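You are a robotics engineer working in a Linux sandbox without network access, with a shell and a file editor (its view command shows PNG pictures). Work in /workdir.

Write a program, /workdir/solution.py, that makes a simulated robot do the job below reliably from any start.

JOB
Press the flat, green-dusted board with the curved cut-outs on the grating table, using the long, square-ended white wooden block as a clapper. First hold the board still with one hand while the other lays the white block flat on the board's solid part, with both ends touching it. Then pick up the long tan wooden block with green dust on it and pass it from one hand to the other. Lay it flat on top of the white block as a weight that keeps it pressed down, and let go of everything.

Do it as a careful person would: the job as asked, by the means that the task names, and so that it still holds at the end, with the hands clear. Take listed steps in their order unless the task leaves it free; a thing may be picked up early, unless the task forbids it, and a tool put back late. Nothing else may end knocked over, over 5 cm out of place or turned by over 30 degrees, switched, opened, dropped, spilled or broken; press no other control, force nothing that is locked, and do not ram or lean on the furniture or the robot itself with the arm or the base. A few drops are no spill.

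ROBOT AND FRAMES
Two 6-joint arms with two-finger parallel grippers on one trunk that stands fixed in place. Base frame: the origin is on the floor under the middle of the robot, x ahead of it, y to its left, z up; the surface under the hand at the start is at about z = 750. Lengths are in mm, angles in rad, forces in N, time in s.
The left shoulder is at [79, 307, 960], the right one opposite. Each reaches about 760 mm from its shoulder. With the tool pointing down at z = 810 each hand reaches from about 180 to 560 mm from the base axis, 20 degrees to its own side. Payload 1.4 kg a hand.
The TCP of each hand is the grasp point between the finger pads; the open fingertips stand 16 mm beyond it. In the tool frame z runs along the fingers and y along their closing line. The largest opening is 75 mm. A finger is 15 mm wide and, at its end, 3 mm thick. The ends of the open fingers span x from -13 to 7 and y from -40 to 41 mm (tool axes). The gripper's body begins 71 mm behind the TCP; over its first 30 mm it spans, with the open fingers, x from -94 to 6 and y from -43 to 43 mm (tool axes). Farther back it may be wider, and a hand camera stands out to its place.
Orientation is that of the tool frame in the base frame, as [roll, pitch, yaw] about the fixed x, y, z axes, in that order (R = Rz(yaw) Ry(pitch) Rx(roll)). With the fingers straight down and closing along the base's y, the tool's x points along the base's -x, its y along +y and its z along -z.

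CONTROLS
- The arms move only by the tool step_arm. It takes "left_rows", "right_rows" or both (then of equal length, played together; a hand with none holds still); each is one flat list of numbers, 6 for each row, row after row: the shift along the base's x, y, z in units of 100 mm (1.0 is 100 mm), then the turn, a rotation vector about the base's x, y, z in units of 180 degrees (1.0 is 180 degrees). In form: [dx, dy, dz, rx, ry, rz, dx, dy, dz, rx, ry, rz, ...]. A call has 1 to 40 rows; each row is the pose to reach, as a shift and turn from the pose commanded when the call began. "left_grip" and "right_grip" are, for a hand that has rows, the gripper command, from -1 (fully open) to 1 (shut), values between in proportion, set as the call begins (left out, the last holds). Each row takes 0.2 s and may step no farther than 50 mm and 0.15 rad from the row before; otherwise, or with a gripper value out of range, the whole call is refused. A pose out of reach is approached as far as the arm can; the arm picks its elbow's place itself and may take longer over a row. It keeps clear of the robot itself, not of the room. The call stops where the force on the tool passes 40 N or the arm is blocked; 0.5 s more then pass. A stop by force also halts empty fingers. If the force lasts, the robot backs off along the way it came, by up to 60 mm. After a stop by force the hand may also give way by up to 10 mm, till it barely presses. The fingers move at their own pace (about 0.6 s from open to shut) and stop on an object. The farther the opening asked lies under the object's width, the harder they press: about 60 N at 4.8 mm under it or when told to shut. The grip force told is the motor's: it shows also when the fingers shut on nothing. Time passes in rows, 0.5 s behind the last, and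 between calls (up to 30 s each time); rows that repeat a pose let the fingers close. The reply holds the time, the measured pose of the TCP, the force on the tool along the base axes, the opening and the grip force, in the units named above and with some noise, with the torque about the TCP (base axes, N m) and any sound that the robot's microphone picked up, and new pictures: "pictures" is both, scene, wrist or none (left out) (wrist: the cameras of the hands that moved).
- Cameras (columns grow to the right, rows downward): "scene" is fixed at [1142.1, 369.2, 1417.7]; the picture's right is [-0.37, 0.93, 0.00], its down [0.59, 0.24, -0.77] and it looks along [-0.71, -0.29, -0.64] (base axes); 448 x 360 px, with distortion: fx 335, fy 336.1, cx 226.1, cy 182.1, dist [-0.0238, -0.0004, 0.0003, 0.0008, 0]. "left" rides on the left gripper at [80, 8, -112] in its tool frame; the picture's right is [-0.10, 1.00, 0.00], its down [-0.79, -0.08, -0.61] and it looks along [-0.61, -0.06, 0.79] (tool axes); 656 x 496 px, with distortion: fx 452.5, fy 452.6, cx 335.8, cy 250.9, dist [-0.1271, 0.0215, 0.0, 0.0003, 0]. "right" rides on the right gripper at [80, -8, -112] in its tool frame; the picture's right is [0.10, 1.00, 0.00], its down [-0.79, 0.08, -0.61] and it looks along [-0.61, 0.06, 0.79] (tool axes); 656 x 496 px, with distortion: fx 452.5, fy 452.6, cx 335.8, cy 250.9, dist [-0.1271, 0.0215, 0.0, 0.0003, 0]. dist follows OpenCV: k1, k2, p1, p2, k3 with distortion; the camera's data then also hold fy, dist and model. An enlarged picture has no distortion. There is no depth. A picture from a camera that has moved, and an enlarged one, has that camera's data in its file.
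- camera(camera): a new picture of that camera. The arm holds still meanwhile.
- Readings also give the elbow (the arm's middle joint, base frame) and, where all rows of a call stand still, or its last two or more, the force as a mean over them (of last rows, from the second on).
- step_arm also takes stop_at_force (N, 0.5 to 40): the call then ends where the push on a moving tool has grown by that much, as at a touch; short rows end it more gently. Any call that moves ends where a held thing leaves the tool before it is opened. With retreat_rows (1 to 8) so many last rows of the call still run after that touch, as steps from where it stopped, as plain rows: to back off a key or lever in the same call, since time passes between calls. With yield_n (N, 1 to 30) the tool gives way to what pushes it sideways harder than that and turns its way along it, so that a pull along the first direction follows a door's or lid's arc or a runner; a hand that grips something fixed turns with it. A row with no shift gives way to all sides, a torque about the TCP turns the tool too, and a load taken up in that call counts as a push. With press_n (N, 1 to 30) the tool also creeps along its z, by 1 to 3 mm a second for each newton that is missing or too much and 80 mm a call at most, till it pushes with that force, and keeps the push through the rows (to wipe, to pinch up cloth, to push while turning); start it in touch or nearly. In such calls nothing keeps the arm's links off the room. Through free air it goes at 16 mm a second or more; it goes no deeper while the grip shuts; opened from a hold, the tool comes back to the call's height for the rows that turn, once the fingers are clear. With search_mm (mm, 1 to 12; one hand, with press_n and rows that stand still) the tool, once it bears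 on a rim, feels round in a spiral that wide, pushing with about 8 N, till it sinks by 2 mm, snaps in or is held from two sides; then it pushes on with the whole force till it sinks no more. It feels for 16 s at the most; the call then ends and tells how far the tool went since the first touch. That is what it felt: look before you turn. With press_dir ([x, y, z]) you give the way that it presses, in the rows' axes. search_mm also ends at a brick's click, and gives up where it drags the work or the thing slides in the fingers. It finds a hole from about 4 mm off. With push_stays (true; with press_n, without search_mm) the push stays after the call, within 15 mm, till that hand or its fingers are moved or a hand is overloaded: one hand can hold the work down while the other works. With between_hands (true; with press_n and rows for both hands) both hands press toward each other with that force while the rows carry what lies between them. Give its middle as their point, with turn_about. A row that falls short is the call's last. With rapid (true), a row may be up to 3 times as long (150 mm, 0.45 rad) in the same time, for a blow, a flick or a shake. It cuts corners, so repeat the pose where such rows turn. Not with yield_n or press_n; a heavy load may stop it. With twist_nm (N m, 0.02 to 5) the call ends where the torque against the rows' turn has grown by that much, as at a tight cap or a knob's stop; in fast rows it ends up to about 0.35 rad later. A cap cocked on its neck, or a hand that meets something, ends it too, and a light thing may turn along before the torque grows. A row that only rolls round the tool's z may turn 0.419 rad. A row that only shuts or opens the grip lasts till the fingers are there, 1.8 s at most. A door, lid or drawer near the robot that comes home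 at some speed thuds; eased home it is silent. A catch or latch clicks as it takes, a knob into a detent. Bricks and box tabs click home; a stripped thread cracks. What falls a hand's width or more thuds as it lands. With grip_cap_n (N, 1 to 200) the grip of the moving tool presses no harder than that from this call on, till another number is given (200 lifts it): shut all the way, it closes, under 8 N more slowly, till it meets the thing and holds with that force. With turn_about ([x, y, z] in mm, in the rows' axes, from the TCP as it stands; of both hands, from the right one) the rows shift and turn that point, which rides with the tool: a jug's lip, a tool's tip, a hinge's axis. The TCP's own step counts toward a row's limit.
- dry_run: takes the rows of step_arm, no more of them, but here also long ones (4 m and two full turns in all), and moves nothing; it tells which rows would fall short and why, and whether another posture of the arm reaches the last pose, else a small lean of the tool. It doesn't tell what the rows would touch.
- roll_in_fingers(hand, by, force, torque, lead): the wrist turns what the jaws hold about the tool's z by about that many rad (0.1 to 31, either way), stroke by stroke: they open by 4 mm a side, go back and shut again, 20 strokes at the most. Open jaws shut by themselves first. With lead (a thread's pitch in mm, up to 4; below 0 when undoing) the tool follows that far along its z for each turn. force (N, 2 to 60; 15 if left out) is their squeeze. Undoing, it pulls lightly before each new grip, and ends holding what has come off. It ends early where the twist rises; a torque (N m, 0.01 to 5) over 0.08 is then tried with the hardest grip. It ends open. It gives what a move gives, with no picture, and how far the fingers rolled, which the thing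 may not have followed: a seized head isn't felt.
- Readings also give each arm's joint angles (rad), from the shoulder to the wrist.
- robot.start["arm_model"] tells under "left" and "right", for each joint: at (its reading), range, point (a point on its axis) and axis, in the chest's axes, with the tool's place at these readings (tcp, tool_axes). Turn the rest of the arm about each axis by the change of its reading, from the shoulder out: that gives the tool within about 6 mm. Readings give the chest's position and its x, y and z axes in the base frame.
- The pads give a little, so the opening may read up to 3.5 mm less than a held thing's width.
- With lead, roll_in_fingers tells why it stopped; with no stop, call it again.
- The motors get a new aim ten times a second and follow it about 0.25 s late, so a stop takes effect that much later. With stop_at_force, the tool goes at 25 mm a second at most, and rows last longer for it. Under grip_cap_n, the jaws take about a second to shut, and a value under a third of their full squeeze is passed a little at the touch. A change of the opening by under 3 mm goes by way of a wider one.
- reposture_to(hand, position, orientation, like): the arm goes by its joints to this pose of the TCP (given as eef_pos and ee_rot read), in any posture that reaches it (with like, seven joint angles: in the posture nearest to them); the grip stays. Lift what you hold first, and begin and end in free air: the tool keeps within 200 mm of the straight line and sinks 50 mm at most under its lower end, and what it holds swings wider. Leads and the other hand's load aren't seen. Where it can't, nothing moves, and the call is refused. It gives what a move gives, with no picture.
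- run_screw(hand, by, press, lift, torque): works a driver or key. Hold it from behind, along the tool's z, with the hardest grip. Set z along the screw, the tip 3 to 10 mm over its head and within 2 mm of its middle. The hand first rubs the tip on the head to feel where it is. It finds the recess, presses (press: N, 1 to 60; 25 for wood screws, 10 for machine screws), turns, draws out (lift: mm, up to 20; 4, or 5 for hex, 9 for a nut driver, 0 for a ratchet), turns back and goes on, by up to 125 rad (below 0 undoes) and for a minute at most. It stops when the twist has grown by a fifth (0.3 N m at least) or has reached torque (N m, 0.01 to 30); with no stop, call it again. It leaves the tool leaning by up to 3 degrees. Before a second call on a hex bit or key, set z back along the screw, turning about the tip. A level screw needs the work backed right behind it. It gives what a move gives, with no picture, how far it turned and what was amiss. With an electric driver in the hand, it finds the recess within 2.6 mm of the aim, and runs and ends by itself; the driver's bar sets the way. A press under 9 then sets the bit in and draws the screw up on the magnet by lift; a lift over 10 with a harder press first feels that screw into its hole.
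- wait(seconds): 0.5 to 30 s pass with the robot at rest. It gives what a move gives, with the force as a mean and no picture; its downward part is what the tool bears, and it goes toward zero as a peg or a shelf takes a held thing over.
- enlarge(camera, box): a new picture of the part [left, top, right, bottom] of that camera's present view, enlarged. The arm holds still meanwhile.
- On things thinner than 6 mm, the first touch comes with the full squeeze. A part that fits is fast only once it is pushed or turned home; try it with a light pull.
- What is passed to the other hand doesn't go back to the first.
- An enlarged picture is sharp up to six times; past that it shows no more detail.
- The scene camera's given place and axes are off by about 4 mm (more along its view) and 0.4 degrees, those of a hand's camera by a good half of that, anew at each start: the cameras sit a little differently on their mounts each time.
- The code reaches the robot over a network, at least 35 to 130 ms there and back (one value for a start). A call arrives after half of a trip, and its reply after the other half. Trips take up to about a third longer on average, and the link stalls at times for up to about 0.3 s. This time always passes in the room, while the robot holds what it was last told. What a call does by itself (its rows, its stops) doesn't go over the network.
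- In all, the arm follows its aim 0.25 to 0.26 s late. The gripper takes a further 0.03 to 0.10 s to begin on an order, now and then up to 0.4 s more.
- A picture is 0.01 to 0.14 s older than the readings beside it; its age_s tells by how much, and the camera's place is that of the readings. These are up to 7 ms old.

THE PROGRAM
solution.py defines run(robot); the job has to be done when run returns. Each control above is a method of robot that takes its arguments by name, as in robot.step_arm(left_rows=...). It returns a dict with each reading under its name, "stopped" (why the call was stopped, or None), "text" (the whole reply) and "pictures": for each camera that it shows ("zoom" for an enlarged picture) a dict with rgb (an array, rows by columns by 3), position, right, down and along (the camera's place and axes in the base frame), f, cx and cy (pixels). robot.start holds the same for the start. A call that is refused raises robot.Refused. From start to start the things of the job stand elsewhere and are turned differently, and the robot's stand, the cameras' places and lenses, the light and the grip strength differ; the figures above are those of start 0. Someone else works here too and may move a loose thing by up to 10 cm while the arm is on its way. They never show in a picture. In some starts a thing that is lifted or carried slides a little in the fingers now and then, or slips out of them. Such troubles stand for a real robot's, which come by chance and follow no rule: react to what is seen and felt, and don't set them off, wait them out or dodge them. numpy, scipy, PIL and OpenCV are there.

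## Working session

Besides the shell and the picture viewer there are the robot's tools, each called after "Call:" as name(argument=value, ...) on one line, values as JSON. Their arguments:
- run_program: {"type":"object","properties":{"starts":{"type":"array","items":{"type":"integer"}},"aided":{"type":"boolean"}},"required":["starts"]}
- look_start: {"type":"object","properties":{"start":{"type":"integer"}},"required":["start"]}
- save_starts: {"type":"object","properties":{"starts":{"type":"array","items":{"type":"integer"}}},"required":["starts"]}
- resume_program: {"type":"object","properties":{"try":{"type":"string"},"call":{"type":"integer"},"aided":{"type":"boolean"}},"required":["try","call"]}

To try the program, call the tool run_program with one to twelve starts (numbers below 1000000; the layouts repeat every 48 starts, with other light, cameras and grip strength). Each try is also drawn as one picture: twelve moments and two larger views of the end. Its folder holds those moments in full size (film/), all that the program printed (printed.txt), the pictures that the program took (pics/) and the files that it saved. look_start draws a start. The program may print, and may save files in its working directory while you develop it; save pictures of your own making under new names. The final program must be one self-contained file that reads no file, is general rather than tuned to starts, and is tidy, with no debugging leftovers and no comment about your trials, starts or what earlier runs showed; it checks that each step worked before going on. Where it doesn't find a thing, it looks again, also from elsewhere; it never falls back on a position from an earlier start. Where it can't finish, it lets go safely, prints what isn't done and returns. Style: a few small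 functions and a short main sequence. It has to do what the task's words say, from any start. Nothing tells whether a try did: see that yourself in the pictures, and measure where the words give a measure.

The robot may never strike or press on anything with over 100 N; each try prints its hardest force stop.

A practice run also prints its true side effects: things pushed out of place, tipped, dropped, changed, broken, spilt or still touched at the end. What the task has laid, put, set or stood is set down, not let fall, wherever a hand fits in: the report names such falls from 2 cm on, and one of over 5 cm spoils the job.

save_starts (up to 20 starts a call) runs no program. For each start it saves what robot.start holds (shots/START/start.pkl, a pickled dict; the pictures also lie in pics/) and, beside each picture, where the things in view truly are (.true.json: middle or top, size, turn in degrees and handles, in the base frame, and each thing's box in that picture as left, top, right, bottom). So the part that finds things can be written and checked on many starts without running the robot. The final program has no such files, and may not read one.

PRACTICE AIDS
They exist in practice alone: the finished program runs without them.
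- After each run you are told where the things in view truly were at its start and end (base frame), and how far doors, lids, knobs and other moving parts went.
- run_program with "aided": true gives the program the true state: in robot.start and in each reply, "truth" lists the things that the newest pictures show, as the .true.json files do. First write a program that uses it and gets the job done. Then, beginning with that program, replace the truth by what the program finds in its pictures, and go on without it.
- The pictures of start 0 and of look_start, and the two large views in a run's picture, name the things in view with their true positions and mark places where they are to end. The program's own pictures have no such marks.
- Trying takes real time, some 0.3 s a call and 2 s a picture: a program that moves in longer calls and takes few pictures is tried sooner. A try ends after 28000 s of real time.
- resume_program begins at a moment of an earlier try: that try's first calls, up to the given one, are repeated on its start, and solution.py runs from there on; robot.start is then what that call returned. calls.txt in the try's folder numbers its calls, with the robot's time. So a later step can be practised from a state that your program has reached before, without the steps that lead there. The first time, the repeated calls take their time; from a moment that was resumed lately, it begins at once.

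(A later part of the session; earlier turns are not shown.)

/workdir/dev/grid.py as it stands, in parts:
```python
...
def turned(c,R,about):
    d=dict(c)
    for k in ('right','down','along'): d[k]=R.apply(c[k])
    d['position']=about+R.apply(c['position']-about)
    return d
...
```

View /workdir/dev/a.png

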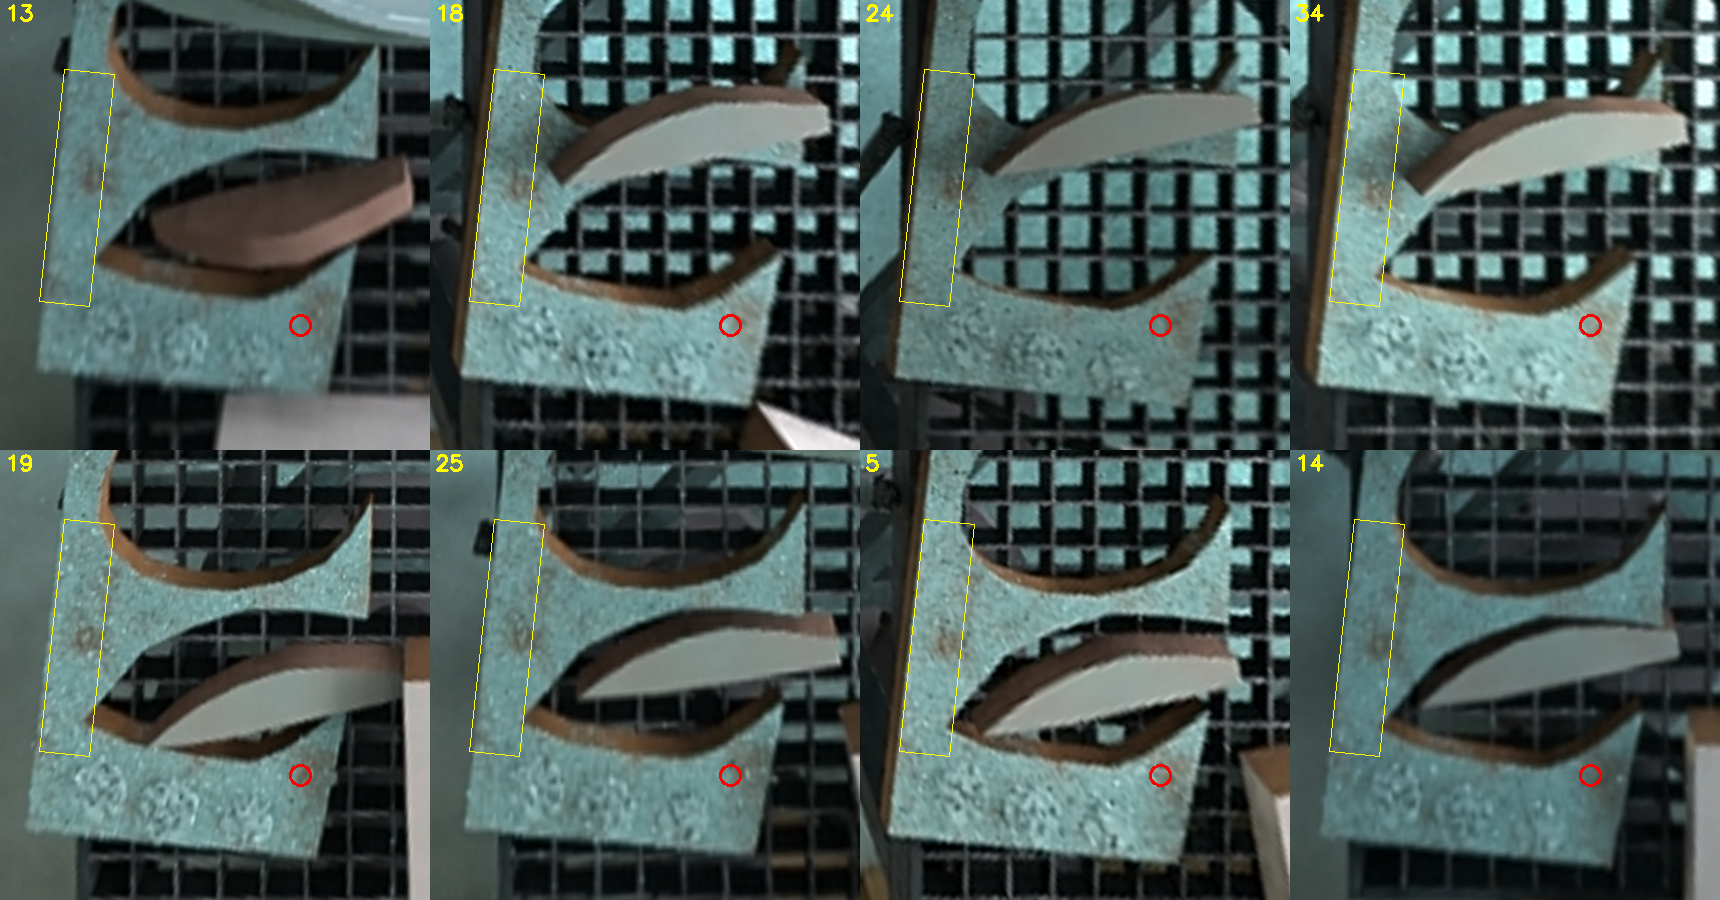

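```bash
cd /workdir/dev; cat > core.py <<'E'
"""Lay the white block on the held board, then pass the dusty block between the hands and stack it on top.

Poses are 4x4 matrices in the base frame (mm). A block's x axis runs along it, its z axis up.
A hand's z axis runs from the TCP back along the fingers, its x axis away from its camera.
"""
import cv2
import numpy as np
from numpy.linalg import inv, norm
from scipy.spatial.transform import Rotation

TABLE = 750.0
CARRY_HEIGHT = 885.0


class Trouble(Exception):
    """A step did not work."""


def frame(x=0.0, y=0.0, z=0.0, heading=0.0, pitch=0.0, roll=0.0):
    pose = np.eye(4)
    pose[:3, :3] = Rotation.from_euler("ZYX", [heading, pitch, roll], degrees=True).as_matrix()
    pose[:3, 3] = x, y, z
    return pose


def parts(pose):
    """x, y, z, heading, pitch and roll of a pose."""
    return np.r_[pose[:3, 3], Rotation.from_matrix(pose[:3, :3]).as_euler("ZYX", degrees=True)]


def raised(pose, by):
    return frame(z=by) @ pose


def aligned(pose, heading):
    """The same block, described from the end that makes it point nearest to this heading."""
    return pose if np.cos(np.radians(parts(pose)[3] - heading)) > 0 else pose @ frame(heading=180)

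#VISION

# ---------------------------------------------------------------- moving

class Hand:
    def __init__(self, robot, side, readings):
        self.robot, self.side, self.readings = robot, side, readings
        self.sign = 1 if side == "left" else -1
        self.tilt = np.eye(3)
        self.grasp = None

    def read(self, name):
        return self.readings[f"{self.side}_{name}"]

    @property
    def pose(self):
        pose = frame(*self.read("eef_pos"))
        pose[:3, :3] = self.tilt @ Rotation.from_euler("xyz", self.read("ee_rot")).as_matrix() @ np.diag([-1, 1, -1])
        return pose

    def outward(self, pose):
        """Heading from the arm's foot to a pose."""
        return np.degrees(np.arctan2(pose[1, 3] - 300 * self.sign, pose[0, 3] - 60))

    def rows(self, goals, stride, swing):
        here, rows = self.pose, []
        last = parts(here)
        for goal in map(parts, goals):
            way = goal - last
            count = int(max(norm(way[:3]) / stride, norm(way[3:]) / swing)) + 1
            for share in np.arange(1, count + 1) / count:
                pose = frame(*(last + share * way))
                turn = Rotation.from_matrix(pose[:3, :3] @ here[:3, :3].T).as_rotvec()
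                rows.append(np.r_[(pose - here)[:3, 3] / 100, self.tilt.T @ turn / np.pi])
            last = goal
        return np.array(rows)

    def step(self, rows, **options):
        reply = self.robot.step_arm(**{f"{self.side}_rows": np.ravel(rows).tolist()}, **options)
        self.readings.update(reply)
        return reply

    def reaches(self, *goals):
        rows = self.rows(goals, 150, 30)
        return "every row is in reach" in self.robot.dry_run(**{f"{self.side}_rows": rows.ravel().tolist()})["text"]

    def move(self, *goals, stride=35):
        stopped = self.step(self.rows(goals, stride, 7)[:40])["stopped"]
        if stopped:
            raise Trouble(f"the {self.side} hand was stopped: {stopped}")

    def settle(self, goal, stride=35):
        """Move, then take out what the soft joints leave over."""
        for _ in range(3):
            self.move(goal, stride=stride)
            off = parts(inv(goal) @ self.pose)
            if norm(off[:3]) < 2.5 and norm(off[3:]) < 1.2:
                return
        if norm(off[:3]) > 12:
            raise Trouble(f"the {self.side} hand does not get to its place")

    def fingers(self, command):
        self.step(np.zeros(6), **{f"{self.side}_grip": command})

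    def release(self):
        self.fingers(-1)
        self.grasp = None

    def gripping(self):
        return 38 < self.read("grip_width") < 57 and self.read("gripper_force") > 10

    def look(self):
        """A picture from this hand; the grating in it shows how the hand is truly turned."""
        reply = self.robot.camera(camera=self.side)
        self.readings.update(reply)
        picture = dict(reply["pictures"][self.side])
        self.tilt = grating_tilt(picture, self.tilt)
        for axis in ("right", "down", "along"):
            picture[axis] = self.tilt @ picture[axis]
        tcp = self.pose[:3, 3]
        picture["position"] = tcp + self.tilt @ (picture["position"] - tcp)
        return picture

    def check_load(self, block):
        """Look how the held block sits in the fingers now; returns the picture."""
        picture = self.look()
        if not self.gripping():
            self.grasp = None
            raise Trouble(f"the {block.name} is not in the {self.side} hand")
        seen = find(picture, block, self.pose @ self.grasp, (20, 3, 15, 3, 15, 3))
        if seen is not None:
            self.grasp = inv(self.pose) @ seen
        return picture

    def carry(self, place, **options):
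        self.move(place @ inv(self.grasp), **options)

    def park(self):
        x, y, z, *turn = parts(self.pose)
        self.move(frame(x, y, max(z, 900), *turn), frame(320, 380 * self.sign, 990))


# ---------------------------------------------------------------- the job

STRIP = frame(-68, 123, 11 + 24, -6)
HOLD_SPOT = frame(-205, -100, 11)
HANDOVER = frame(370, -90, CARRY_HEIGHT, 90)


def grip_on(lean, offset=48):
    """The hand's pose on a block: behind the middle and leaning back, which leaves room for the other hand."""
    return frame(-offset, 0, 4, pitch=-lean)


def overview(pose, lean=0):
    """A hand pose from which the camera sees a thing's surroundings."""
    x, y, z, heading, *_ = parts(pose)
    return frame(x, y, z + 150, heading, -lean)


def locate(robot, thing):
    picture = robot.camera(camera="scene")["pictures"]["scene"]
    pose = find(picture, thing, *thing.area)
    if pose is None:
        raise Trouble(f"the {thing.name} was not found")
    return pose


def plan_grip(hand, pose):
    """The block's pose, seen from the end to hold it by, and a grip on it that the arm reaches; or None."""
    near_end = aligned(pose, hand.outward(pose))
    for lean in ((30, 22) if hand.side == "left" else (28, 20, 10, 0)):
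        grip = grip_on(lean, 45 if hand.side == "left" else 48 + 0.6 * (28 - lean))
        for end in (near_end, near_end @ frame(heading=180)):
            goal = end @ grip
            if hand.reaches(overview(goal), raised(goal, 70), raised(goal, -10), raised(goal, 130)):
                return end, grip
    return None


def pick(hand, block, pose, grip):
    hand.release()
    for _ in range(3):
        hand.move(overview(pose @ grip))
        expected, pose = pose, find(hand.look(), block, pose, (110, 110, 0, 40, 0, 0))
        if pose is None:
            raise Trouble(f"the {block.name} is not where it was seen")
        if norm((pose - expected)[:3, 3]) < 30:
            break
    hand.move(raised(pose @ grip, 60))
    pose = find(hand.look(), block, pose, (15, 15, 8, 6, 0, 0))
    if pose is None:
        raise Trouble(f"the {block.name} is not under the hand")
    hand.settle(raised(pose @ grip, 45))
    hand.settle(pose @ grip, stride=15)
    hand.fingers(1)
    hand.grasp = inv(hand.pose) @ pose
    hand.check_load(block)
    hand.carry(frame(*pose[:2, 3], CARRY_HEIGHT + 10, parts(pose)[3]), stride=20)
    hand.check_load(block)


def pass_over(right, left, block):
    right.carry(HANDOVER, stride=30)
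    right.check_load(block)
    right.carry(HANDOVER)
    pose = aligned(right.pose @ right.grasp, -90)
    left.release()
    for back, spread in ((60, (25, 25, 20, 8, 8, 4)), (25, (10, 10, 10, 4, 4, 3))):
        left.move(pose @ frame(-back, 0, back + 10) @ grip_on(35))
        pose = find(left.look(), block, pose, spread)
        if pose is None or not right.gripping():
            raise Trouble(f"the left hand does not see the {block.name} in the right hand")
    offset = next((o for o in (46, 52, 58, 64) if left.reaches(pose @ grip_on(35, o - 4))), 70)
    print('offset', offset)
    left.settle(pose @ grip_on(35, offset), stride=15)
    left.fingers(1)
    if not left.gripping():
        raise Trouble(f"the left hand missed the {block.name}")
    left.grasp = inv(left.pose) @ pose
    right.release()
    right.move(frame(0, -60, 60) @ right.pose, stride=20)
    right.park()
    left.check_load(block)


def hold_board(hand, board):
    """Press the shut fingertips on the board's near corner; returns the board's pose."""
    hand.fingers(1)
    for _ in range(3):
        spot = board @ HOLD_SPOT
        touch = frame(*spot[:3, 3], hand.outward(spot), -25) @ frame(z=16)
        hand.move(overview(touch, 15))
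        expected, board = board, find(hand.look(), BOARD, board, (110, 110, 0, 20, 0, 0))
        if board is None:
            raise Trouble("the board is not where it was seen")
        if norm((board - expected)[:3, 3]) < 30:
            break
    touch = frame(*(board @ HOLD_SPOT)[:3, 3], hand.outward(spot), -25) @ frame(z=16)
    hand.move(raised(touch, 40))
    hand.settle(raised(touch, 14), stride=15)
    hand.step(np.zeros((10, 6)), press_n=10, press_dir=[0, 0, -1], push_stays=True)
    if abs(hand.pose[2, 3] - touch[2, 3]) > 10:
        raise Trouble("the fingertips did not come to rest on the board")
    return board


def set_down(hand, block, place):
    """Lower the held block until it rests, let go and draw back."""
    for height in (45, 14):
        hand.carry(raised(place, height), stride=20)
        hand.check_load(block)
    hand.settle(raised(place, 12) @ inv(hand.grasp))
    inward = frame(heading=hand.outward(hand.pose))[:3, 0] * -10
    start = hand.pose
    hand.step(hand.rows([frame(*inward) @ raised(start, -32)], 4, 7), stop_at_force=12)
    hand.look()
    hand.release()
    hand.move(raised(hand.pose, 80), stride=15)


def inspect(hand, block, place):
    hand.move(overview(place @ frame(-90, 0, -40), 5))
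    return find(hand.look(), block, place, (30, 30, 8, 10, 3, 0))


def fetch(robot, left, right, block, hands):
    pose = locate(robot, block)
    for hand in hands:
        plan = plan_grip(hand, pose)
        if plan:
            print(block.name, hand.side, parts(plan[0] @ plan[1]).round())
            pick(hand, block, *plan)
            if hand is right:
                pass_over(right, left, block)
            return
    raise Trouble(f"the {block.name} is out of reach")


def run(robot):
    readings = dict(robot.start)
    left, right = Hand(robot, "left", readings), Hand(robot, "right", readings)
    board = locate(robot, BOARD)
    right.park()
    left.move(overview(board @ STRIP @ frame(-90, 0, -40), 5))
    board = find(left.look(), BOARD, board, (40, 40, 0, 5, 0, 0))
    left.park()
    fetch(robot, left, right, WHITE, (left, right))
    left.carry(raised(board @ STRIP, 100), stride=30)
    left.check_load(WHITE)
    board = hold_board(right, board)
    set_down(left, WHITE, board @ STRIP)
    white = inspect(left, WHITE, board @ STRIP)
    right.park()
    left.park()
    fetch(robot, left, right, DUSTY, (right,))
    place = white @ frame(z=46.5)
    left.carry(place @ frame(-30, -130, 55), stride=30)
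    white = find(left.check_load(DUSTY), WHITE, white, (30, 30, 0, 10, 0, 0))
    place = white @ frame(z=46.5)
    set_down(left, DUSTY, place)
    inspect(left, DUSTY, place)
    left.park()
    locate(robot, DUSTY)
E
cat > vision0.py <<'E'
class Thing:
    def __init__(s,name,area): s.name=name; s.area=area
WHITE=Thing('white block',(frame(430,-170,774),(280,480,0,100,0,0)))
DUSTY=Thing('dusty block',(frame(430,-170,772.5),(280,480,0,100,0,0)))
BOARD=Thing('board',(frame(620,80,761),(220,220,0,30,0,0)))
def axes(c): return np.array([c['right'],c['down'],c['along']])
def rays(c,uv):
    K=np.array([[c['f'],0,c['cx']],[0,c.get('fy',c['f']),c['cy']],[0,0,1]])
    xy=cv2.undistortPoints(np.asarray(uv,np.float64).reshape(-1,1,2),K,c.get('dist',np.zeros(5))).reshape(-1,2)
    return np.c_[xy,np.ones(len(xy))]@axes(c)
def grating_tilt(c,old):
    Rot=Rotation
    g=cv2.cvtColor(c['rgb'],cv2.COLOR_RGB2GRAY)
    g=(255*np.sqrt(g/255.)).astype(np.uint8)
    seg=cv2.createLineSegmentDetector().detect(g)[0].reshape(-1,4)
    a,b=rays(c,seg[:,:2]),rays(c,seg[:,2:])
    L=np.hypot(*(seg[:,:2]-seg[:,2:]).T)
    keep=L>12
    a,b,L,seg=a[keep],b[keep],L[keep],seg[keep]
    n=np.cross(a,b); n/=np.linalg.norm(n,axis=1)[:,None]
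    mid=a+b; mid/=np.linalg.norm(mid,axis=1)[:,None]
    R=Rot.identity()
    for s in [6,5,4,3,3,2,2,1.5,1,1,0.7,0.7,0.5,0.5]:
        m=R.apply(n); md=R.apply(mid)
        lever=np.sqrt(1-md[:,:2]**2)
        e=m[:,:2]/lever
        k=np.argmin(abs(e),1); i=np.arange(len(k))
        r=e[i,k]; J=np.cross(m,np.eye(3)[k])/lever[i,k][:,None]
        w=np.minimum(L,60)/(1+(r/np.radians(s))**2)**2
        H=(J*w[:,None]).T@J
        R=Rot.from_rotvec(-np.linalg.solve(H+np.eye(3)*1e-3,(J*w[:,None]).T@r))*R
    q=np.linalg.eigvalsh(H)[0]
    print('      tilt',np.degrees(R.as_rotvec()).round(1),round(q))
    return R.as_matrix() if q>100 else old
def find(picture,thing,guess,spread): return guess
E
cat > patch.py <<'E'


# ---- development only
import pickle, sys, time, traceback
LOG=[]; TRUTH={}
KEY={'white block':'white wooden block','dusty block':'dusty wooden block','board':'routed offcut'}
def _stack():
    return '/'.join(f.name for f in traceback.extract_stack() if f.filename==traceback.extract_stack()[-1].filename and f.name not in ('_stack','run','_run','call','find','<genexpr>','step','<lambda>'))
def _f(v): return '['+' '.join('%.1f'%x for x in v)+']'
class Spy:
    def __init__(s,r): s._r=r; s.start=r.start; s.Refused=r.Refused; s.n=0
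    def __getattr__(s,name):
        def call(**k):
            r=getattr(s._r,name)(**k); s.n+=1
            for t in r.get('truth') or []: TRUTH[t['name']]=dict(t,at=r.get('time_s'))
            if name=='dry_run':
                if 'every row' not in r['text']: print('      dry',r['text'][:160].replace('\n',' '))
                return r
            h='left' if 'left_rows' in k or k.get('camera')=='left' else 'right'
            if name=='step_arm':
                extra=[x for x in r['text'].split('\n') if not x.startswith(('time_s','left_','right_','chest','stops so far'))]
                print('%3d %5.1f %s %s p%s F%s w%.1f %.0f'%(s.n,r['time_s'],_stack(),h[0].upper(),_f(r[h+'_eef_pos']),_f(r[h+'_wrist_force']),r[h+'_grip_width'],r[h+'_gripper_force']),extra or '')
            if r.get('pictures'): LOG.append(dict(kind='pic',n=s.n,tag=_stack(),reply=r))
            return r
        return call
_find=find
def find(picture,thing,guess,spread,*a,**k):
    t0=time.process_time(); got=_find(picture,thing,guess,spread,*a,**k); t0=time.process_time()-t0
    t=TRUTH.get(KEY[thing.name]); true=None
    if t:
        g=parts(guess); yaw=(t['yaw']-g[3]+90)%180-90+g[3]
        true=frame(*t['centre'],yaw,*(g[4:] if t['tilt']>0 else (0,0)))
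    print('      find',_stack(),thing.name,'guess',_f(parts(guess)),'got',None if got is None else _f(parts(got)),'%.1fs'%t0,('true %s yaw %s tilt %s z %s at %s'%(t['centre'],t['yaw'],t['tilt'],t['foot_top_z'],t['at'])) if t else '')
    LOG.append(dict(kind='find',tag=_stack(),thing=thing.name,guess=guess,spread=spread,got=got,truth=t,args=(a,k),picture=picture))
    return true if USE_TRUTH and t else got
_run=run
def run(robot):
    for t in robot.start.get('truth') or []: TRUTH[t['name']]=dict(t,at=0)
    try: _run(Spy(robot))
    except Exception: traceback.print_exc(file=sys.stdout)
    finally: pickle.dump(LOG,open('log.pkl','wb'))
E
cat > build.py <<'E'
import sys
mode=sys.argv[1]; vis=sys.argv[2] if len(sys.argv)>2 else 'vision.py'
s=open('/workdir/dev/core.py').read().replace('#VISION\n','\n'+open('/workdir/dev/'+vis).read()+'\n')
if mode!='final': s+=open('/workdir/dev/patch.py').read()+'USE_TRUTH=%s\n'%(mode=='truth')
open('/workdir/solution.py','w').write(s); compile(s,'s','exec')
E
python3 build.py truth vision0.py
```

```text
(no output)
```

Call:
run_program(starts=[1,4,19], aided=true)

```text
start 1: the program ran to its end; ended at 121 s after 115 calls; force stops 0; side effects: none; picture: runs/009_start1/film.png
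truly, at the start (base frame, mm): routed offcut middle [620.0, 57.0, 761.0], turned 180.0 degrees; white wooden block middle [298.0, -194.0, 774.0], turned -13.0 degrees; dusty wooden block middle [376.0, -378.0, 772.0], turned -83.0 degrees; thin wooden sliver middle [489.0, -10.0, 764.0], turned 180.0 degrees
truly, at the end (base frame, mm): routed offcut middle [620.0, 57.0, 761.0], turned 180.0 degrees; white wooden block middle [562.0, 179.0, 796.0], turned 174.0 degrees; dusty wooden block middle [563.0, 181.0, 842.0], turned 174.0 degrees; wood file middle [539.0, -648.0, 765.0], turned -81.0 degrees; white foam scrap middle [618.0, -578.0, 764.0], turned -168.0 degrees; medium hex key middle [458.0, -730.0, 754.0], turned -174.0 degrees
nd check_load dusty block guess [509.6 48.9 887.1 -6.9 1.7 1.6] got [509.6 48.9 887.1 -6.9 1.7 1.6] 0.0s true [516.0, 49.0, 886.0] yaw 173.0 tilt 1 z [861.0, 910.0] at None
      find  white block guess [562.0 179.0 796.0 -6.0 0.0 0.0] got [562.0 179.0 796.0 -6.0 0.0 0.0] 0.0s true [562.0, 179.0, 796.0] yaw 174.0 tilt 0 z [772.0, 820.0] at None
102 108.4 set_down/carry/move L p[507.3 180.2 887.0] F[4.9 -1.3 -2.5] w49.8 58 ["left joints allow a turn about the tool's z of: [2.269, -1.92]"]
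      tilt [ 1.6 -0.6  2.1] 271
      find set_down/check_load dusty block guess [562.2 181.9 878.1 -2.6 0.5 0.8] got [562.2 181.9 878.1 -2.6 0.5 0.8] 0.0s true [561.0, 178.0, 877.0] yaw 176.0 tilt 2 z [852.0, 901.0] at None
104 109.5 set_down/carry/move L p[509.1 181.8 876.2] F[2.2 -0.8 -1.8] w49.7 57 ["left joints allow a turn about the tool's z of: [2.269, -1.92]"]
      tilt [0.9 0.6 0.3] 122
      find set_down/check_load dusty block guess [562.6 175.7 866.5 -7.8 0.1 -1.4] got [562.6 175.7 866.5 -7.8 0.1 -1.4] 0.0s true [563.0, 177.0, 867.0] yaw 174.0 tilt 3 z [842.0, 893.0] at None
106 110.5 set_down/settle/move L p[506.9 183.4 866.6] F[0.2 0.3 0.1] w49.7 57 ["left joints allow a turn about the tool's z of: [2.269, -1.92]"]
107 111.2 set_down/settle/move L p[507.6 184.0 863.1] F[1.7 -0.9 -1.4] w49.7 57 ["left joints allow a turn about the tool's z of: [2.269, -1.92]"]
108 113.6 set_down L p[508.7 185.1 850.2] F[1.8 -0.9 8.1] w49.7 57 ["left joints allow a turn about the tool's z of: [2.269, -1.92]"]
      tilt [ 1.5 -0.3  1.7] 583
110 114.7 set_down/release/fingers L p[513.3 183.5 850.5] F[-1.4 0.0 2.5] w74.5 0 ["left joints allow a turn about the tool's z of: [2.269, -1.92]"]
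111 116.5 set_down/move L p[508.2 185.4 910.9] F[0.8 -0.3 -3.8] w74.5 0 ["left joints allow a turn about the tool's z of: [2.269, -1.92]"]
112 118.1 inspect/move L p[475.0 187.2 964.7] F[-10.5 2.0 -3.8] w74.5 0 ["left joints allow a turn about the tool's z of: [2.269, -1.92]"]
      tilt [-0.5 -0.  -0.1] 443
      find inspect dusty block guess [562.0 179.0 842.5 -6.0 0.0 0.0] got [562.0 179.0 842.5 -6.0 0.0 0.0] 0.0s true [563.0, 181.0, 842.0] yaw 174.0 tilt 0 z [820.0, 865.0] at None
114 120.6 park/move L p[323.8 378.5 985.2] F[2.4 0.9 2.0] w74.5 0 ["left joints allow a turn about the tool's z of: [1.745, -2.443]"]
      find locate dusty block guess [430.0 -170.0 772.5 0.0 0.0 0.0] got [430.0 -170.0 772.5 0.0 0.0 0.0] 0.0s true [563.0, 181.0, 842.0] yaw 174.0 tilt 0 z [820.0, 865.0] at None

start 4: the program ran to its end; ended at 115 s after 109 calls; force stops 0; side effects: none; picture: runs/009_start4/film.png
truly, at the start (base frame, mm): routed offcut middle [584.0, 40.0, 761.0], turned 180.0 degrees; white wooden block middle [385.0, -240.0, 774.0], turned 179.0 degrees; dusty wooden block middle [448.0, -428.0, 772.0], turned 161.0 degrees; thin wooden sliver middle [476.0, -69.0, 764.0], turned 180.0 degrees; wood file middle [484.0, -664.0, 765.0], turned -81.0 degrees; white foam scrap middle [563.0, -594.0, 764.0], turned -168.0 degrees
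truly, at the end (base frame, mm): routed offcut middle [584.0, 40.0, 761.0], turned 180.0 degrees; white wooden block middle [521.0, 166.0, 796.0], turned -8.0 degrees; dusty wooden block middle [530.0, 168.0, 842.0], turned -8.0 degrees; wood file middle [484.0, -664.0, 765.0], turned -81.0 degrees; white foam scrap middle [563.0, -594.0, 764.0], turned -168.0 degrees; thin wooden sliver middle [476.0, -69.0, 764.0], turned 180.0 degrees; medium hex key middle [403.0, -746.0, 754.0], turned -174.0 degrees
F[-5.0 4.4 -3.8] w49.8 50 ["left joints allow a turn about the tool's z of: [2.443, -1.745]"]
      tilt [-6.  -3.2  3. ] 1446
      find check_load dusty block guess [458.8 40.0 879.6 -10.5 1.2 -2.1] got [458.8 40.0 879.6 -10.5 1.2 -2.1] 0.0s true [446.0, 38.0, 882.0] yaw -10.0 tilt 5 z [850.0, 914.0] at None
      find  white block guess [521.0 166.0 796.0 -8.0 0.0 0.0] got [521.0 166.0 796.0 -8.0 0.0 0.0] 0.0s true [521.0, 166.0, 796.0] yaw -8.0 tilt 0 z [772.0, 820.0] at None
 97 103.4 set_down/carry/move L p[482.4 182.7 897.2] F[-7.4 -0.4 -4.9] w49.7 50 ["left joints allow a turn about the tool's z of: [2.094, -2.094]"]
      tilt [-6.1 -2.2  0.6] 726
      find set_down/check_load dusty block guess [516.1 163.7 885.2 -9.9 1.6 -1.0] got [516.1 163.7 885.2 -9.9 1.6 -1.0] 0.0s true [519.0, 171.0, 887.0] yaw -7.0 tilt 6 z [853.0, 922.0] at None
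 99 104.5 set_down/carry/move L p[488.9 178.0 874.2] F[-1.4 0.6 -0.4] w49.7 50 ["left joints allow a turn about the tool's z of: [2.094, -2.094]"]
      tilt [-5.  -4.2  3.3] 449
      find set_down/check_load dusty block guess [526.6 167.8 866.7 -4.9 -2.7 0.6] got [526.6 167.8 866.7 -4.9 -2.7 0.6] 0.0s true [527.0, 168.0, 867.0] yaw -8.0 tilt 4 z [838.0, 896.0] at None
101 105.4 set_down/settle/move L p[483.6 177.9 862.6] F[-3.8 2.7 -1.8] w49.7 49 ["left joints allow a turn about the tool's z of: [2.094, -2.094]"]
102 107.7 set_down L p[490.5 175.2 848.6] F[-0.6 0.8 2.2] w49.7 50 ["left joints allow a turn about the tool's z of: [2.094, -2.094]"]
      tilt [-6.5 -2.1 -0.5] 539
104 109.2 set_down/release/fingers L p[490.4 175.0 848.5] F[-0.9 1.1 2.0] w74.7 0 ["left joints allow a turn about the tool's z of: [2.094, -2.094]"]
105 110.9 set_down/move L p[484.4 177.4 912.3] F[1.4 0.6 -2.6] w74.7 0 ["left joints allow a turn about the tool's z of: [2.094, -2.094]"]
106 112.5 inspect/move L p[431.4 178.8 962.7] F[-7.0 2.4 -2.7] w74.7 0 ["left joints allow a turn about the tool's z of: [2.269, -1.92]"]
      tilt [-2.8 -4.3  4.5] 105
      find inspect dusty block guess [521.0 166.0 842.5 -8.0 0.0 0.0] got [521.0 166.0 842.5 -8.0 0.0 0.0] 0.0s true [530.0, 168.0, 842.0] yaw -8.0 tilt 0 z [820.0, 865.0] at None
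108 114.8 park/move L p[325.3 378.9 985.2] F[5.7 -0.1 1.5] w74.7 0 ["left joints allow a turn about the tool's z of: [1.745, -2.443]"]
      find locate dusty block guess [430.0 -170.0 772.5 0.0 0.0 0.0] got [430.0 -170.0 772.5 0.0 0.0 0.0] 0.0s true [530.0, 168.0, 842.0] yaw -8.0 tilt 0 z [820.0, 865.0] at None

start 19: the program ran to its end; ended at 125 s after 109 calls; force stops 0; side effects: none; picture: runs/009_start19/film.png
truly, at the start (base frame, mm): routed offcut middle [672.0, 167.0, 761.0], turned 180.0 degrees; white wooden block middle [470.0, -67.0, 774.0], turned -178.0 degrees; dusty wooden block middle [483.0, -281.0, 772.0], turned -29.0 degrees; thin wooden sliver middle [540.0, 90.0, 764.0], turned 180.0 degrees; wood file middle [590.0, -548.0, 765.0], turned -81.0 degrees
truly, at the end (base frame, mm): routed offcut middle [672.0, 167.0, 761.0], turned 180.0 degrees; white wooden block middle [608.0, 289.0, 796.0], turned -6.0 degrees; dusty wooden block middle [612.0, 288.0, 842.0], turned 174.0 degrees; wood file middle [590.0, -548.0, 765.0], turned -81.0 degrees; medium hex key middle [509.0, -630.0, 754.0], turned -174.0 degrees; steel rule middle [413.0, -672.0, 751.0], turned 94.0 degrees; white foam scrap middle [669.0, -478.0, 764.0], turned -168.0 degrees; thin wooden sliver middle [540.0, 90.0, 764.0], turned 180.0 degrees
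 dusty block guess [552.2 157.0 887.3 -7.6 2.7 1.4] got [552.2 157.0 887.3 -7.6 2.7 1.4] 0.0s true [546.0, 155.0, 889.0] yaw 172.0 tilt 2 z [865.0, 914.0] at None
      find  white block guess [608.0 289.0 796.0 -6.0 0.0 0.0] got [608.0 289.0 796.0 -6.0 0.0 0.0] 0.0s true [608.0, 289.0, 796.0] yaw -6.0 tilt 0 z [772.0, 820.0] at None
 97 112.8 set_down/carry/move L p[561.1 295.4 894.9] F[-10.2 -1.4 -3.9] w50.0 50 ["left joints allow a turn about the tool's z of: [1.92, -2.094]"]
      tilt [-0.5 -0.9 -2.1] 209
      find set_down/check_load dusty block guess [606.4 288.4 885.1 -5.2 0.9 0.1] got [606.4 288.4 885.1 -5.2 0.9 0.1] 0.0s true [606.0, 291.0, 886.0] yaw 176.0 tilt 2 z [860.0, 913.0] at None
 99 114.0 set_down/carry/move L p[565.4 293.9 868.5] F[0.2 -1.0 -0.3] w50.0 50 ["left joints allow a turn about the tool's z of: [1.92, -2.094]"]
      tilt [ 0.1 -1.5 -1.4] 208
      find set_down/check_load dusty block guess [610.5 288.9 861.2 -4.8 -1.2 0.4] got [610.5 288.9 861.2 -4.8 -1.2 0.4] 0.0s true [611.0, 288.0, 862.0] yaw 174.0 tilt 3 z [832.0, 891.0] at None
101 115.0 set_down/settle/move L p[563.6 294.5 862.3] F[2.4 0.7 -0.7] w50.0 50 ["left joints allow a turn about the tool's z of: [1.92, -2.094]"]
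102 117.5 set_down L p[566.6 293.9 850.1] F[2.9 -0.2 5.7] w50.0 50 ["left joints allow a turn about the tool's z of: [1.92, -2.094]"]
      tilt [ 0.8 -2.9  0.3] 976
104 119.4 set_down/release/fingers L p[566.7 293.2 850.6] F[0.9 -0.2 -0.7] w74.9 0 ["left joints allow a turn about the tool's z of: [1.92, -2.094]"]
105 121.2 set_down/move L p[564.2 294.4 910.0] F[-2.1 0.6 -2.9] w74.9 0 ["left joints allow a turn about the tool's z of: [1.92, -2.094]"]
106 122.8 inspect/move L p[522.3 299.5 954.0] F[-5.5 -0.1 -1.7] w74.9 0 ['left hand out of reach, approached as far as the arm can: row 5 (row 5: joint 4 at its end (1 is at the shoulder); short by 10.0 mm and 0.105 rad)', "left joints allow a turn about the tool's z of: [1.92, -2.269]"]
      tilt [-1.3 -3.9 -1.3] 282
      find inspect dusty block guess [608.0 289.0 842.5 -6.0 0.0 0.0] got [608.0 289.0 842.5 -6.0 0.0 0.0] 0.0s true [612.0, 288.0, 842.0] yaw 174.0 tilt 0 z [820.0, 865.0] at None
108 125.2 park/move L p[325.8 377.4 988.3] F[0.1 -1.2 -1.6] w74.9 0 ["left joints allow a turn about the tool's z of: [1.92, -2.443]"]
      find locate dusty block guess [430.0 -170.0 772.5 0.0 0.0 0.0] got [430.0 -170.0 772.5 0.0 0.0 0.0] 0.0s true [612.0, 288.0, 842.0] yaw 174.0 tilt 0 z [820.0, 865.0] at None
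```

```bash
cd /workdir/dev; python3 - <<'E'
s=open('patch.py').read()
s=s.replace("LOG=[]; TRUTH={}","""LOG=[]; TRUTH={}
import builtins
_OUT=open('trace.txt','w')
def print(*a,**k):
    builtins.print(*a,file=_OUT,flush=True)
    if not str(a[0]).startswith((' ','1','2','3','4','5','6','7','8','9')): builtins.print(*a)""")
s=s.replace("'stops so far'))]","'stops so far','left joints','right joints'))]")
open('patch.py','w').write(s)
E
sed -e 's/\["\(left\|right\) joints allow.*//' ../runs/009_start4/printed.txt | grep -v find | cut -c1-200 | awk '/tilt/{printf " %s",$0;next}{printf "\n%s",$0}' | sed -e 's/  */ /g' | head -75
```

```text
 2 1.4 park/move R p[318.9 -380.1 989.5] F[-6.0 2.4 -2.8] w74.9 0 
 3 3.6 move L p[422.9 173.4 908.9] F[-7.7 3.3 -1.4] w75.0 0 tilt [-2.4 -4.7 4.7] 252
 5 6.0 park/move L p[322.8 377.7 982.1] F[0.4 -2.1 -2.0] w75.0 0 
 dry left hand would fall short: row 3, 4, 5, 6, 7, 8, 9 (row 3: joint 4 at its end (1 is at the shoulder); short by 17.0 mm and 0.0 rad; no clear posture reaches th
 dry left hand would fall short: row 4, 5, 6, 7, 8, 9, 10 (row 4: joint 6 at its end (1 is at the shoulder); short by 98.0 mm and 0.471 rad; no clear posture reaches
 dry left hand would fall short: row 3, 4, 5, 6, 7, 8 (row 3: joint 4 at its end (1 is at the shoulder); short by 17.0 mm and 0.0 rad; no clear posture reaches the l
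 dry left hand would fall short: row 4, 5, 6, 7, 8, 9 (row 4: joint 6 at its end (1 is at the shoulder); short by 98.0 mm and 0.471 rad; no clear posture reaches the
white block right [ 337. -239. 778. -1. -28. -0.]
 12 7.0 fetch/pick/release/fingers R p[319.3 -380.2 989.6] F[-3.9 2.0 -2.1] w74.9 0 
 13 8.6 fetch/pick/move R p[337.7 -238.5 931.1] F[-2.5 -2.0 0.2] w74.9 0 tilt [-1.9 1.8 -1. ] 430
 15 10.4 fetch/pick/move R p[337.8 -239.6 834.5] F[1.8 -0.6 -0.6] w74.9 0 tilt [-1.5 2. -1.8] 1038
 17 11.3 fetch/pick/settle/move R p[337.1 -239.2 825.6] F[-0.4 -0.7 2.6] w74.9 0 
 18 12.0 fetch/pick/settle/move R p[335.3 -239.9 821.5] F[-2.2 -1.1 0.3] w74.9 0 
 19 13.2 fetch/pick/settle/move R p[340.4 -238.5 780.1] F[-1.0 -0.3 3.6] w74.9 0 
 20 13.9 fetch/pick/settle/move R p[336.3 -239.7 777.4] F[0.3 0.4 1.7] w74.9 0 
 21 15.4 fetch/pick/fingers R p[336.0 -238.6 777.5] F[-3.5 -0.8 2.0] w49.7 53 tilt [-1.6 2. -1.9] 1671
 23 17.4 fetch/pick/carry/move R p[322.0 -238.6 882.7] F[2.3 -1.3 -5.5] w49.7 53 tilt [-1.3 1.1 -1.9] 802
 25 20.7 fetch/pass_over/carry/move R p[373.1 -143.6 895.8] F[-8.2 -0.9 -4.0] w49.7 53 tilt [-2.6 -0.4 -2.3] 521
 27 21.6 fetch/pass_over/carry/move R p[370.3 -131.7 889.4] F[-2.4 -1.4 -3.4] w49.7 53 
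 28 22.3 fetch/pass_over/release/fingers L p[323.5 378.2 982.9] F[-0.3 0.0 -0.4] w75.0 0 
 29 25.7 fetch/pass_over/move L p[368.7 22.6 965.3] F[-6.1 3.9 -4.4] w75.0 0 tilt [-2.3 -2.1 4.3] 949
 31 26.7 fetch/pass_over/move L p[370.6 -21.4 928.3] F[-4.2 3.4 0.1] w75.0 0 tilt [-2.4 -1.8 4. ] 1222
offset 46
 34 28.3 fetch/pass_over/settle/move L p[370.9 -45.0 893.0] F[0.0 1.5 2.9] w75.0 0 
 35 29.1 fetch/pass_over/settle/move L p[371.4 -45.6 892.5] F[-0.7 1.9 3.7] w75.0 0 
 36 29.8 fetch/pass_over/settle/move L p[371.9 -46.1 891.2] F[-0.6 2.5 3.7] w74.9 0 
 37 31.5 fetch/pass_over/fingers L p[375.2 -50.4 891.2] F[-3.6 4.8 3.0] w53.4 53 
 38 33.0 fetch/pass_over/release/fingers R p[369.3 -146.7 883.8] F[3.9 -6.2 -4.1] w74.3 0 
 39 35.0 fetch/pass_over/move R p[373.5 -183.8 950.9] F[0.4 1.1 -2.9] w75.1 0 
 40 38.6 fetch/pass_over/park/move R p[321.3 -377.4 995.7] F[-5.9 2.8 -3.3] w75.1 0 tilt [-2.1 -1.9 4.3] 789
 42 41.7 carry/move L p[456.0 173.0 900.0] F[-1.7 0.4 -5.0] w49.8 53 tilt [-6.6 -2.7 0.6] 814
 44 43.0 hold_board/fingers R p[321.8 -378.5 996.3] F[-1.2 0.8 -0.6] w0.1 42 
 45 45.5 hold_board/move R p[372.0 -67.5 937.3] F[-2.7 -3.6 -0.8] w0.1 41 tilt [-3.1 1.1 -1.6] 279
 47 47.0 hold_board/move R p[379.2 -60.9 831.0] F[-1.1 0.0 2.9] w0.1 41 
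 48 48.2 hold_board/settle/move R p[372.7 -65.1 798.9] F[-0.1 -0.9 2.2] w0.1 40 
 49 50.7 hold_board R p[372.2 -64.9 794.2] F[-2.3 -1.8 13.2] w0.1 41 
 50 51.9 set_down/carry/move L p[476.7 171.3 857.6] F[2.8 -0.6 -0.4] w49.8 53 tilt [-7.3 -1.8 -0.8] 525
 52 53.0 set_down/carry/move L p[475.7 175.2 818.6] F[-1.3 -0.4 -0.3] w49.8 53 tilt [-7.3 -2.3 -0.3] 272
 54 53.8 set_down/settle/move L p[476.3 174.9 815.6] F[0.0 -1.1 -1.3] w49.8 53 
 55 55.6 set_down L p[488.7 174.4 817.1] F[-2.5 1.5 -0.4] w50.0 53 tilt [-5.1 -4.3 3. ] 661
 57 56.7 set_down/release/fingers L p[488.4 173.7 817.0] F[-2.3 1.5 -0.1] w74.8 0 
 58 58.4 set_down/move L p[487.1 174.3 888.9] F[-3.8 2.0 -2.7] w74.8 0 
 59 60.2 inspect/move L p[427.1 169.9 916.4] F[-0.6 0.1 0.7] w74.8 0 tilt [-3.2 -3.4 3.9] 266
 61 63.6 park/move R p[315.3 -380.2 973.2] F[-5.5 1.6 -2.9] w0.1 41 
 62 66.0 park/move L p[321.9 378.5 984.3] F[2.9 -0.6 -0.5] w74.8 0 
dusty block right [ 403. -412. 776. -19. -28. 0.]
 65 67.5 fetch/pick/release/fingers R p[316.2 -381.0 973.1] F[0.4 0.9 0.1] w74.5 0 
 66 68.6 fetch/pick/move R p[403.5 -411.0 927.6] F[-8.3 3.4 -2.6] w74.5 0 tilt [-0.6 2.4 -0.9] 442
 68 70.3 fetch/pick/move R p[402.9 -412.7 831.0] F[3.8 -1.8 -0.2] w74.5 0 tilt [ 0.6 2.4 -1.7] 2089
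 70 71.2 fetch/pick/settle/move R p[402.5 -413.6 824.6] F[1.4 -0.5 0.8] w74.5 0 
 71 71.9 fetch/pick/settle/move R p[403.6 -412.4 823.4] F[-2.8 1.6 1.5] w74.5 0 
 72 72.7 fetch/pick/settle/move R p[401.7 -411.8 820.2] F[-1.3 0.6 1.6] w74.5 0 
 73 73.8 fetch/pick/settle/move R p[405.2 -413.8 777.9] F[-0.4 -0.4 2.6] w74.5 0 
 74 74.6 fetch/pick/settle/move R p[401.4 -411.9 774.6] F[-0.3 -0.5 2.2] w74.5 0 
 75 76.1 fetch/pick/fingers R p[401.8 -412.3 774.7] F[0.7 -0.1 1.4] w49.7 53 tilt [ 0.8 2. -1.5] 1092
 77 78.1 fetch/pick/carry/move R p[386.6 -409.2 880.0] F[-1.5 1.2 -6.5] w49.7 53 tilt [-0. 2.3 -1.9] 888
 79 82.0 fetch/pass_over/carry/move R p[383.6 -151.7 896.9] F[-2.5 -1.2 -3.4] w49.6 53 tilt [-2.1 1.4 -1.6] 801
 81 82.9 fetch/pass_over/carry/move R p[371.9 -131.4 886.9] F[1.1 0.7 -2.3] w49.7 53 
 82 83.6 fetch/pass_over/release/fingers L p[321.5 379.5 985.2] F[1.0 -0.1 -0.9] w74.8 0 
 83 87.0 fetch/pass_over/move L p[369.0 22.2 961.2] F[-7.0 4.8 -2.9] w74.8 0 tilt [-2.3 -2.1 4.4] 1112
 85 88.1 fetch/pass_over/move L p[370.0 -18.9 929.0] F[1.0 0.2 3.3] w74.8 0 tilt [-2.6 -1.7 4.1] 1370
offset 46
 88 89.6 fetch/pass_over/settle/move L p[369.2 -42.6 890.8] F[-0.4 1.4 3.2] w74.8 0 
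 89 90.4 fetch/pass_over/settle/move L p[369.8 -42.8 890.1] F[-1.9 2.3 2.4] w74.8 0 
 90 91.9 fetch/pass_over/fingers L p[372.7 -44.3 890.1] F[-1.7 2.3 2.1] w50.4 53 
 91 92.8 fetch/pass_over/release/fingers R p[368.7 -137.2 884.4] F[0.1 -1.9 -3.1] w74.6 0 
 92 94.5 fetch/pass_over/move R p[373.3 -186.8 947.6] F[-3.3 1.4 -2.9] w74.6 0 
 93 98.0 fetch/pass_over/park/move R p[321.0 -376.6 996.1] F[-4.4 1.3 -2.8] w74.6 0 tilt [-2.6 -1.7 4.3] 843
 95 101.1 carry/move L p[412.3 57.3 893.5] F[-5.0 4.4 -3.8] w49.8 50 tilt [-6. -3.2 3. ] 1446
 97 103.4 set_down/carry/move L p[482.4 182.7 897.2] F[-7.4 -0.4 -4.9] w49.7 50 tilt [-6.1 -2.2 0.6] 726
 99 104.5 set_down/carry/move L p[488.9 178.0 874.2] F[-1.4 0.6 -0.4] w49.7 50 tilt [-5. -4.2 3.3] 449
101 105.4 set_down/settle/move L p[483.6 177.9 862.6] F[-3.8 2.7 -1.8] w49.7 49 
102 107.7 set_down L p[490.5 175.2 848.6] F[-0.6 0.8 2.2] w49.7 50 tilt [-6.5 -2.1 -0.5] 539
104 109.2 set_down/release/fingers L p[490.4 175.0 848.5] F[-0.9 1.1 2.0] w74.7 0 
```

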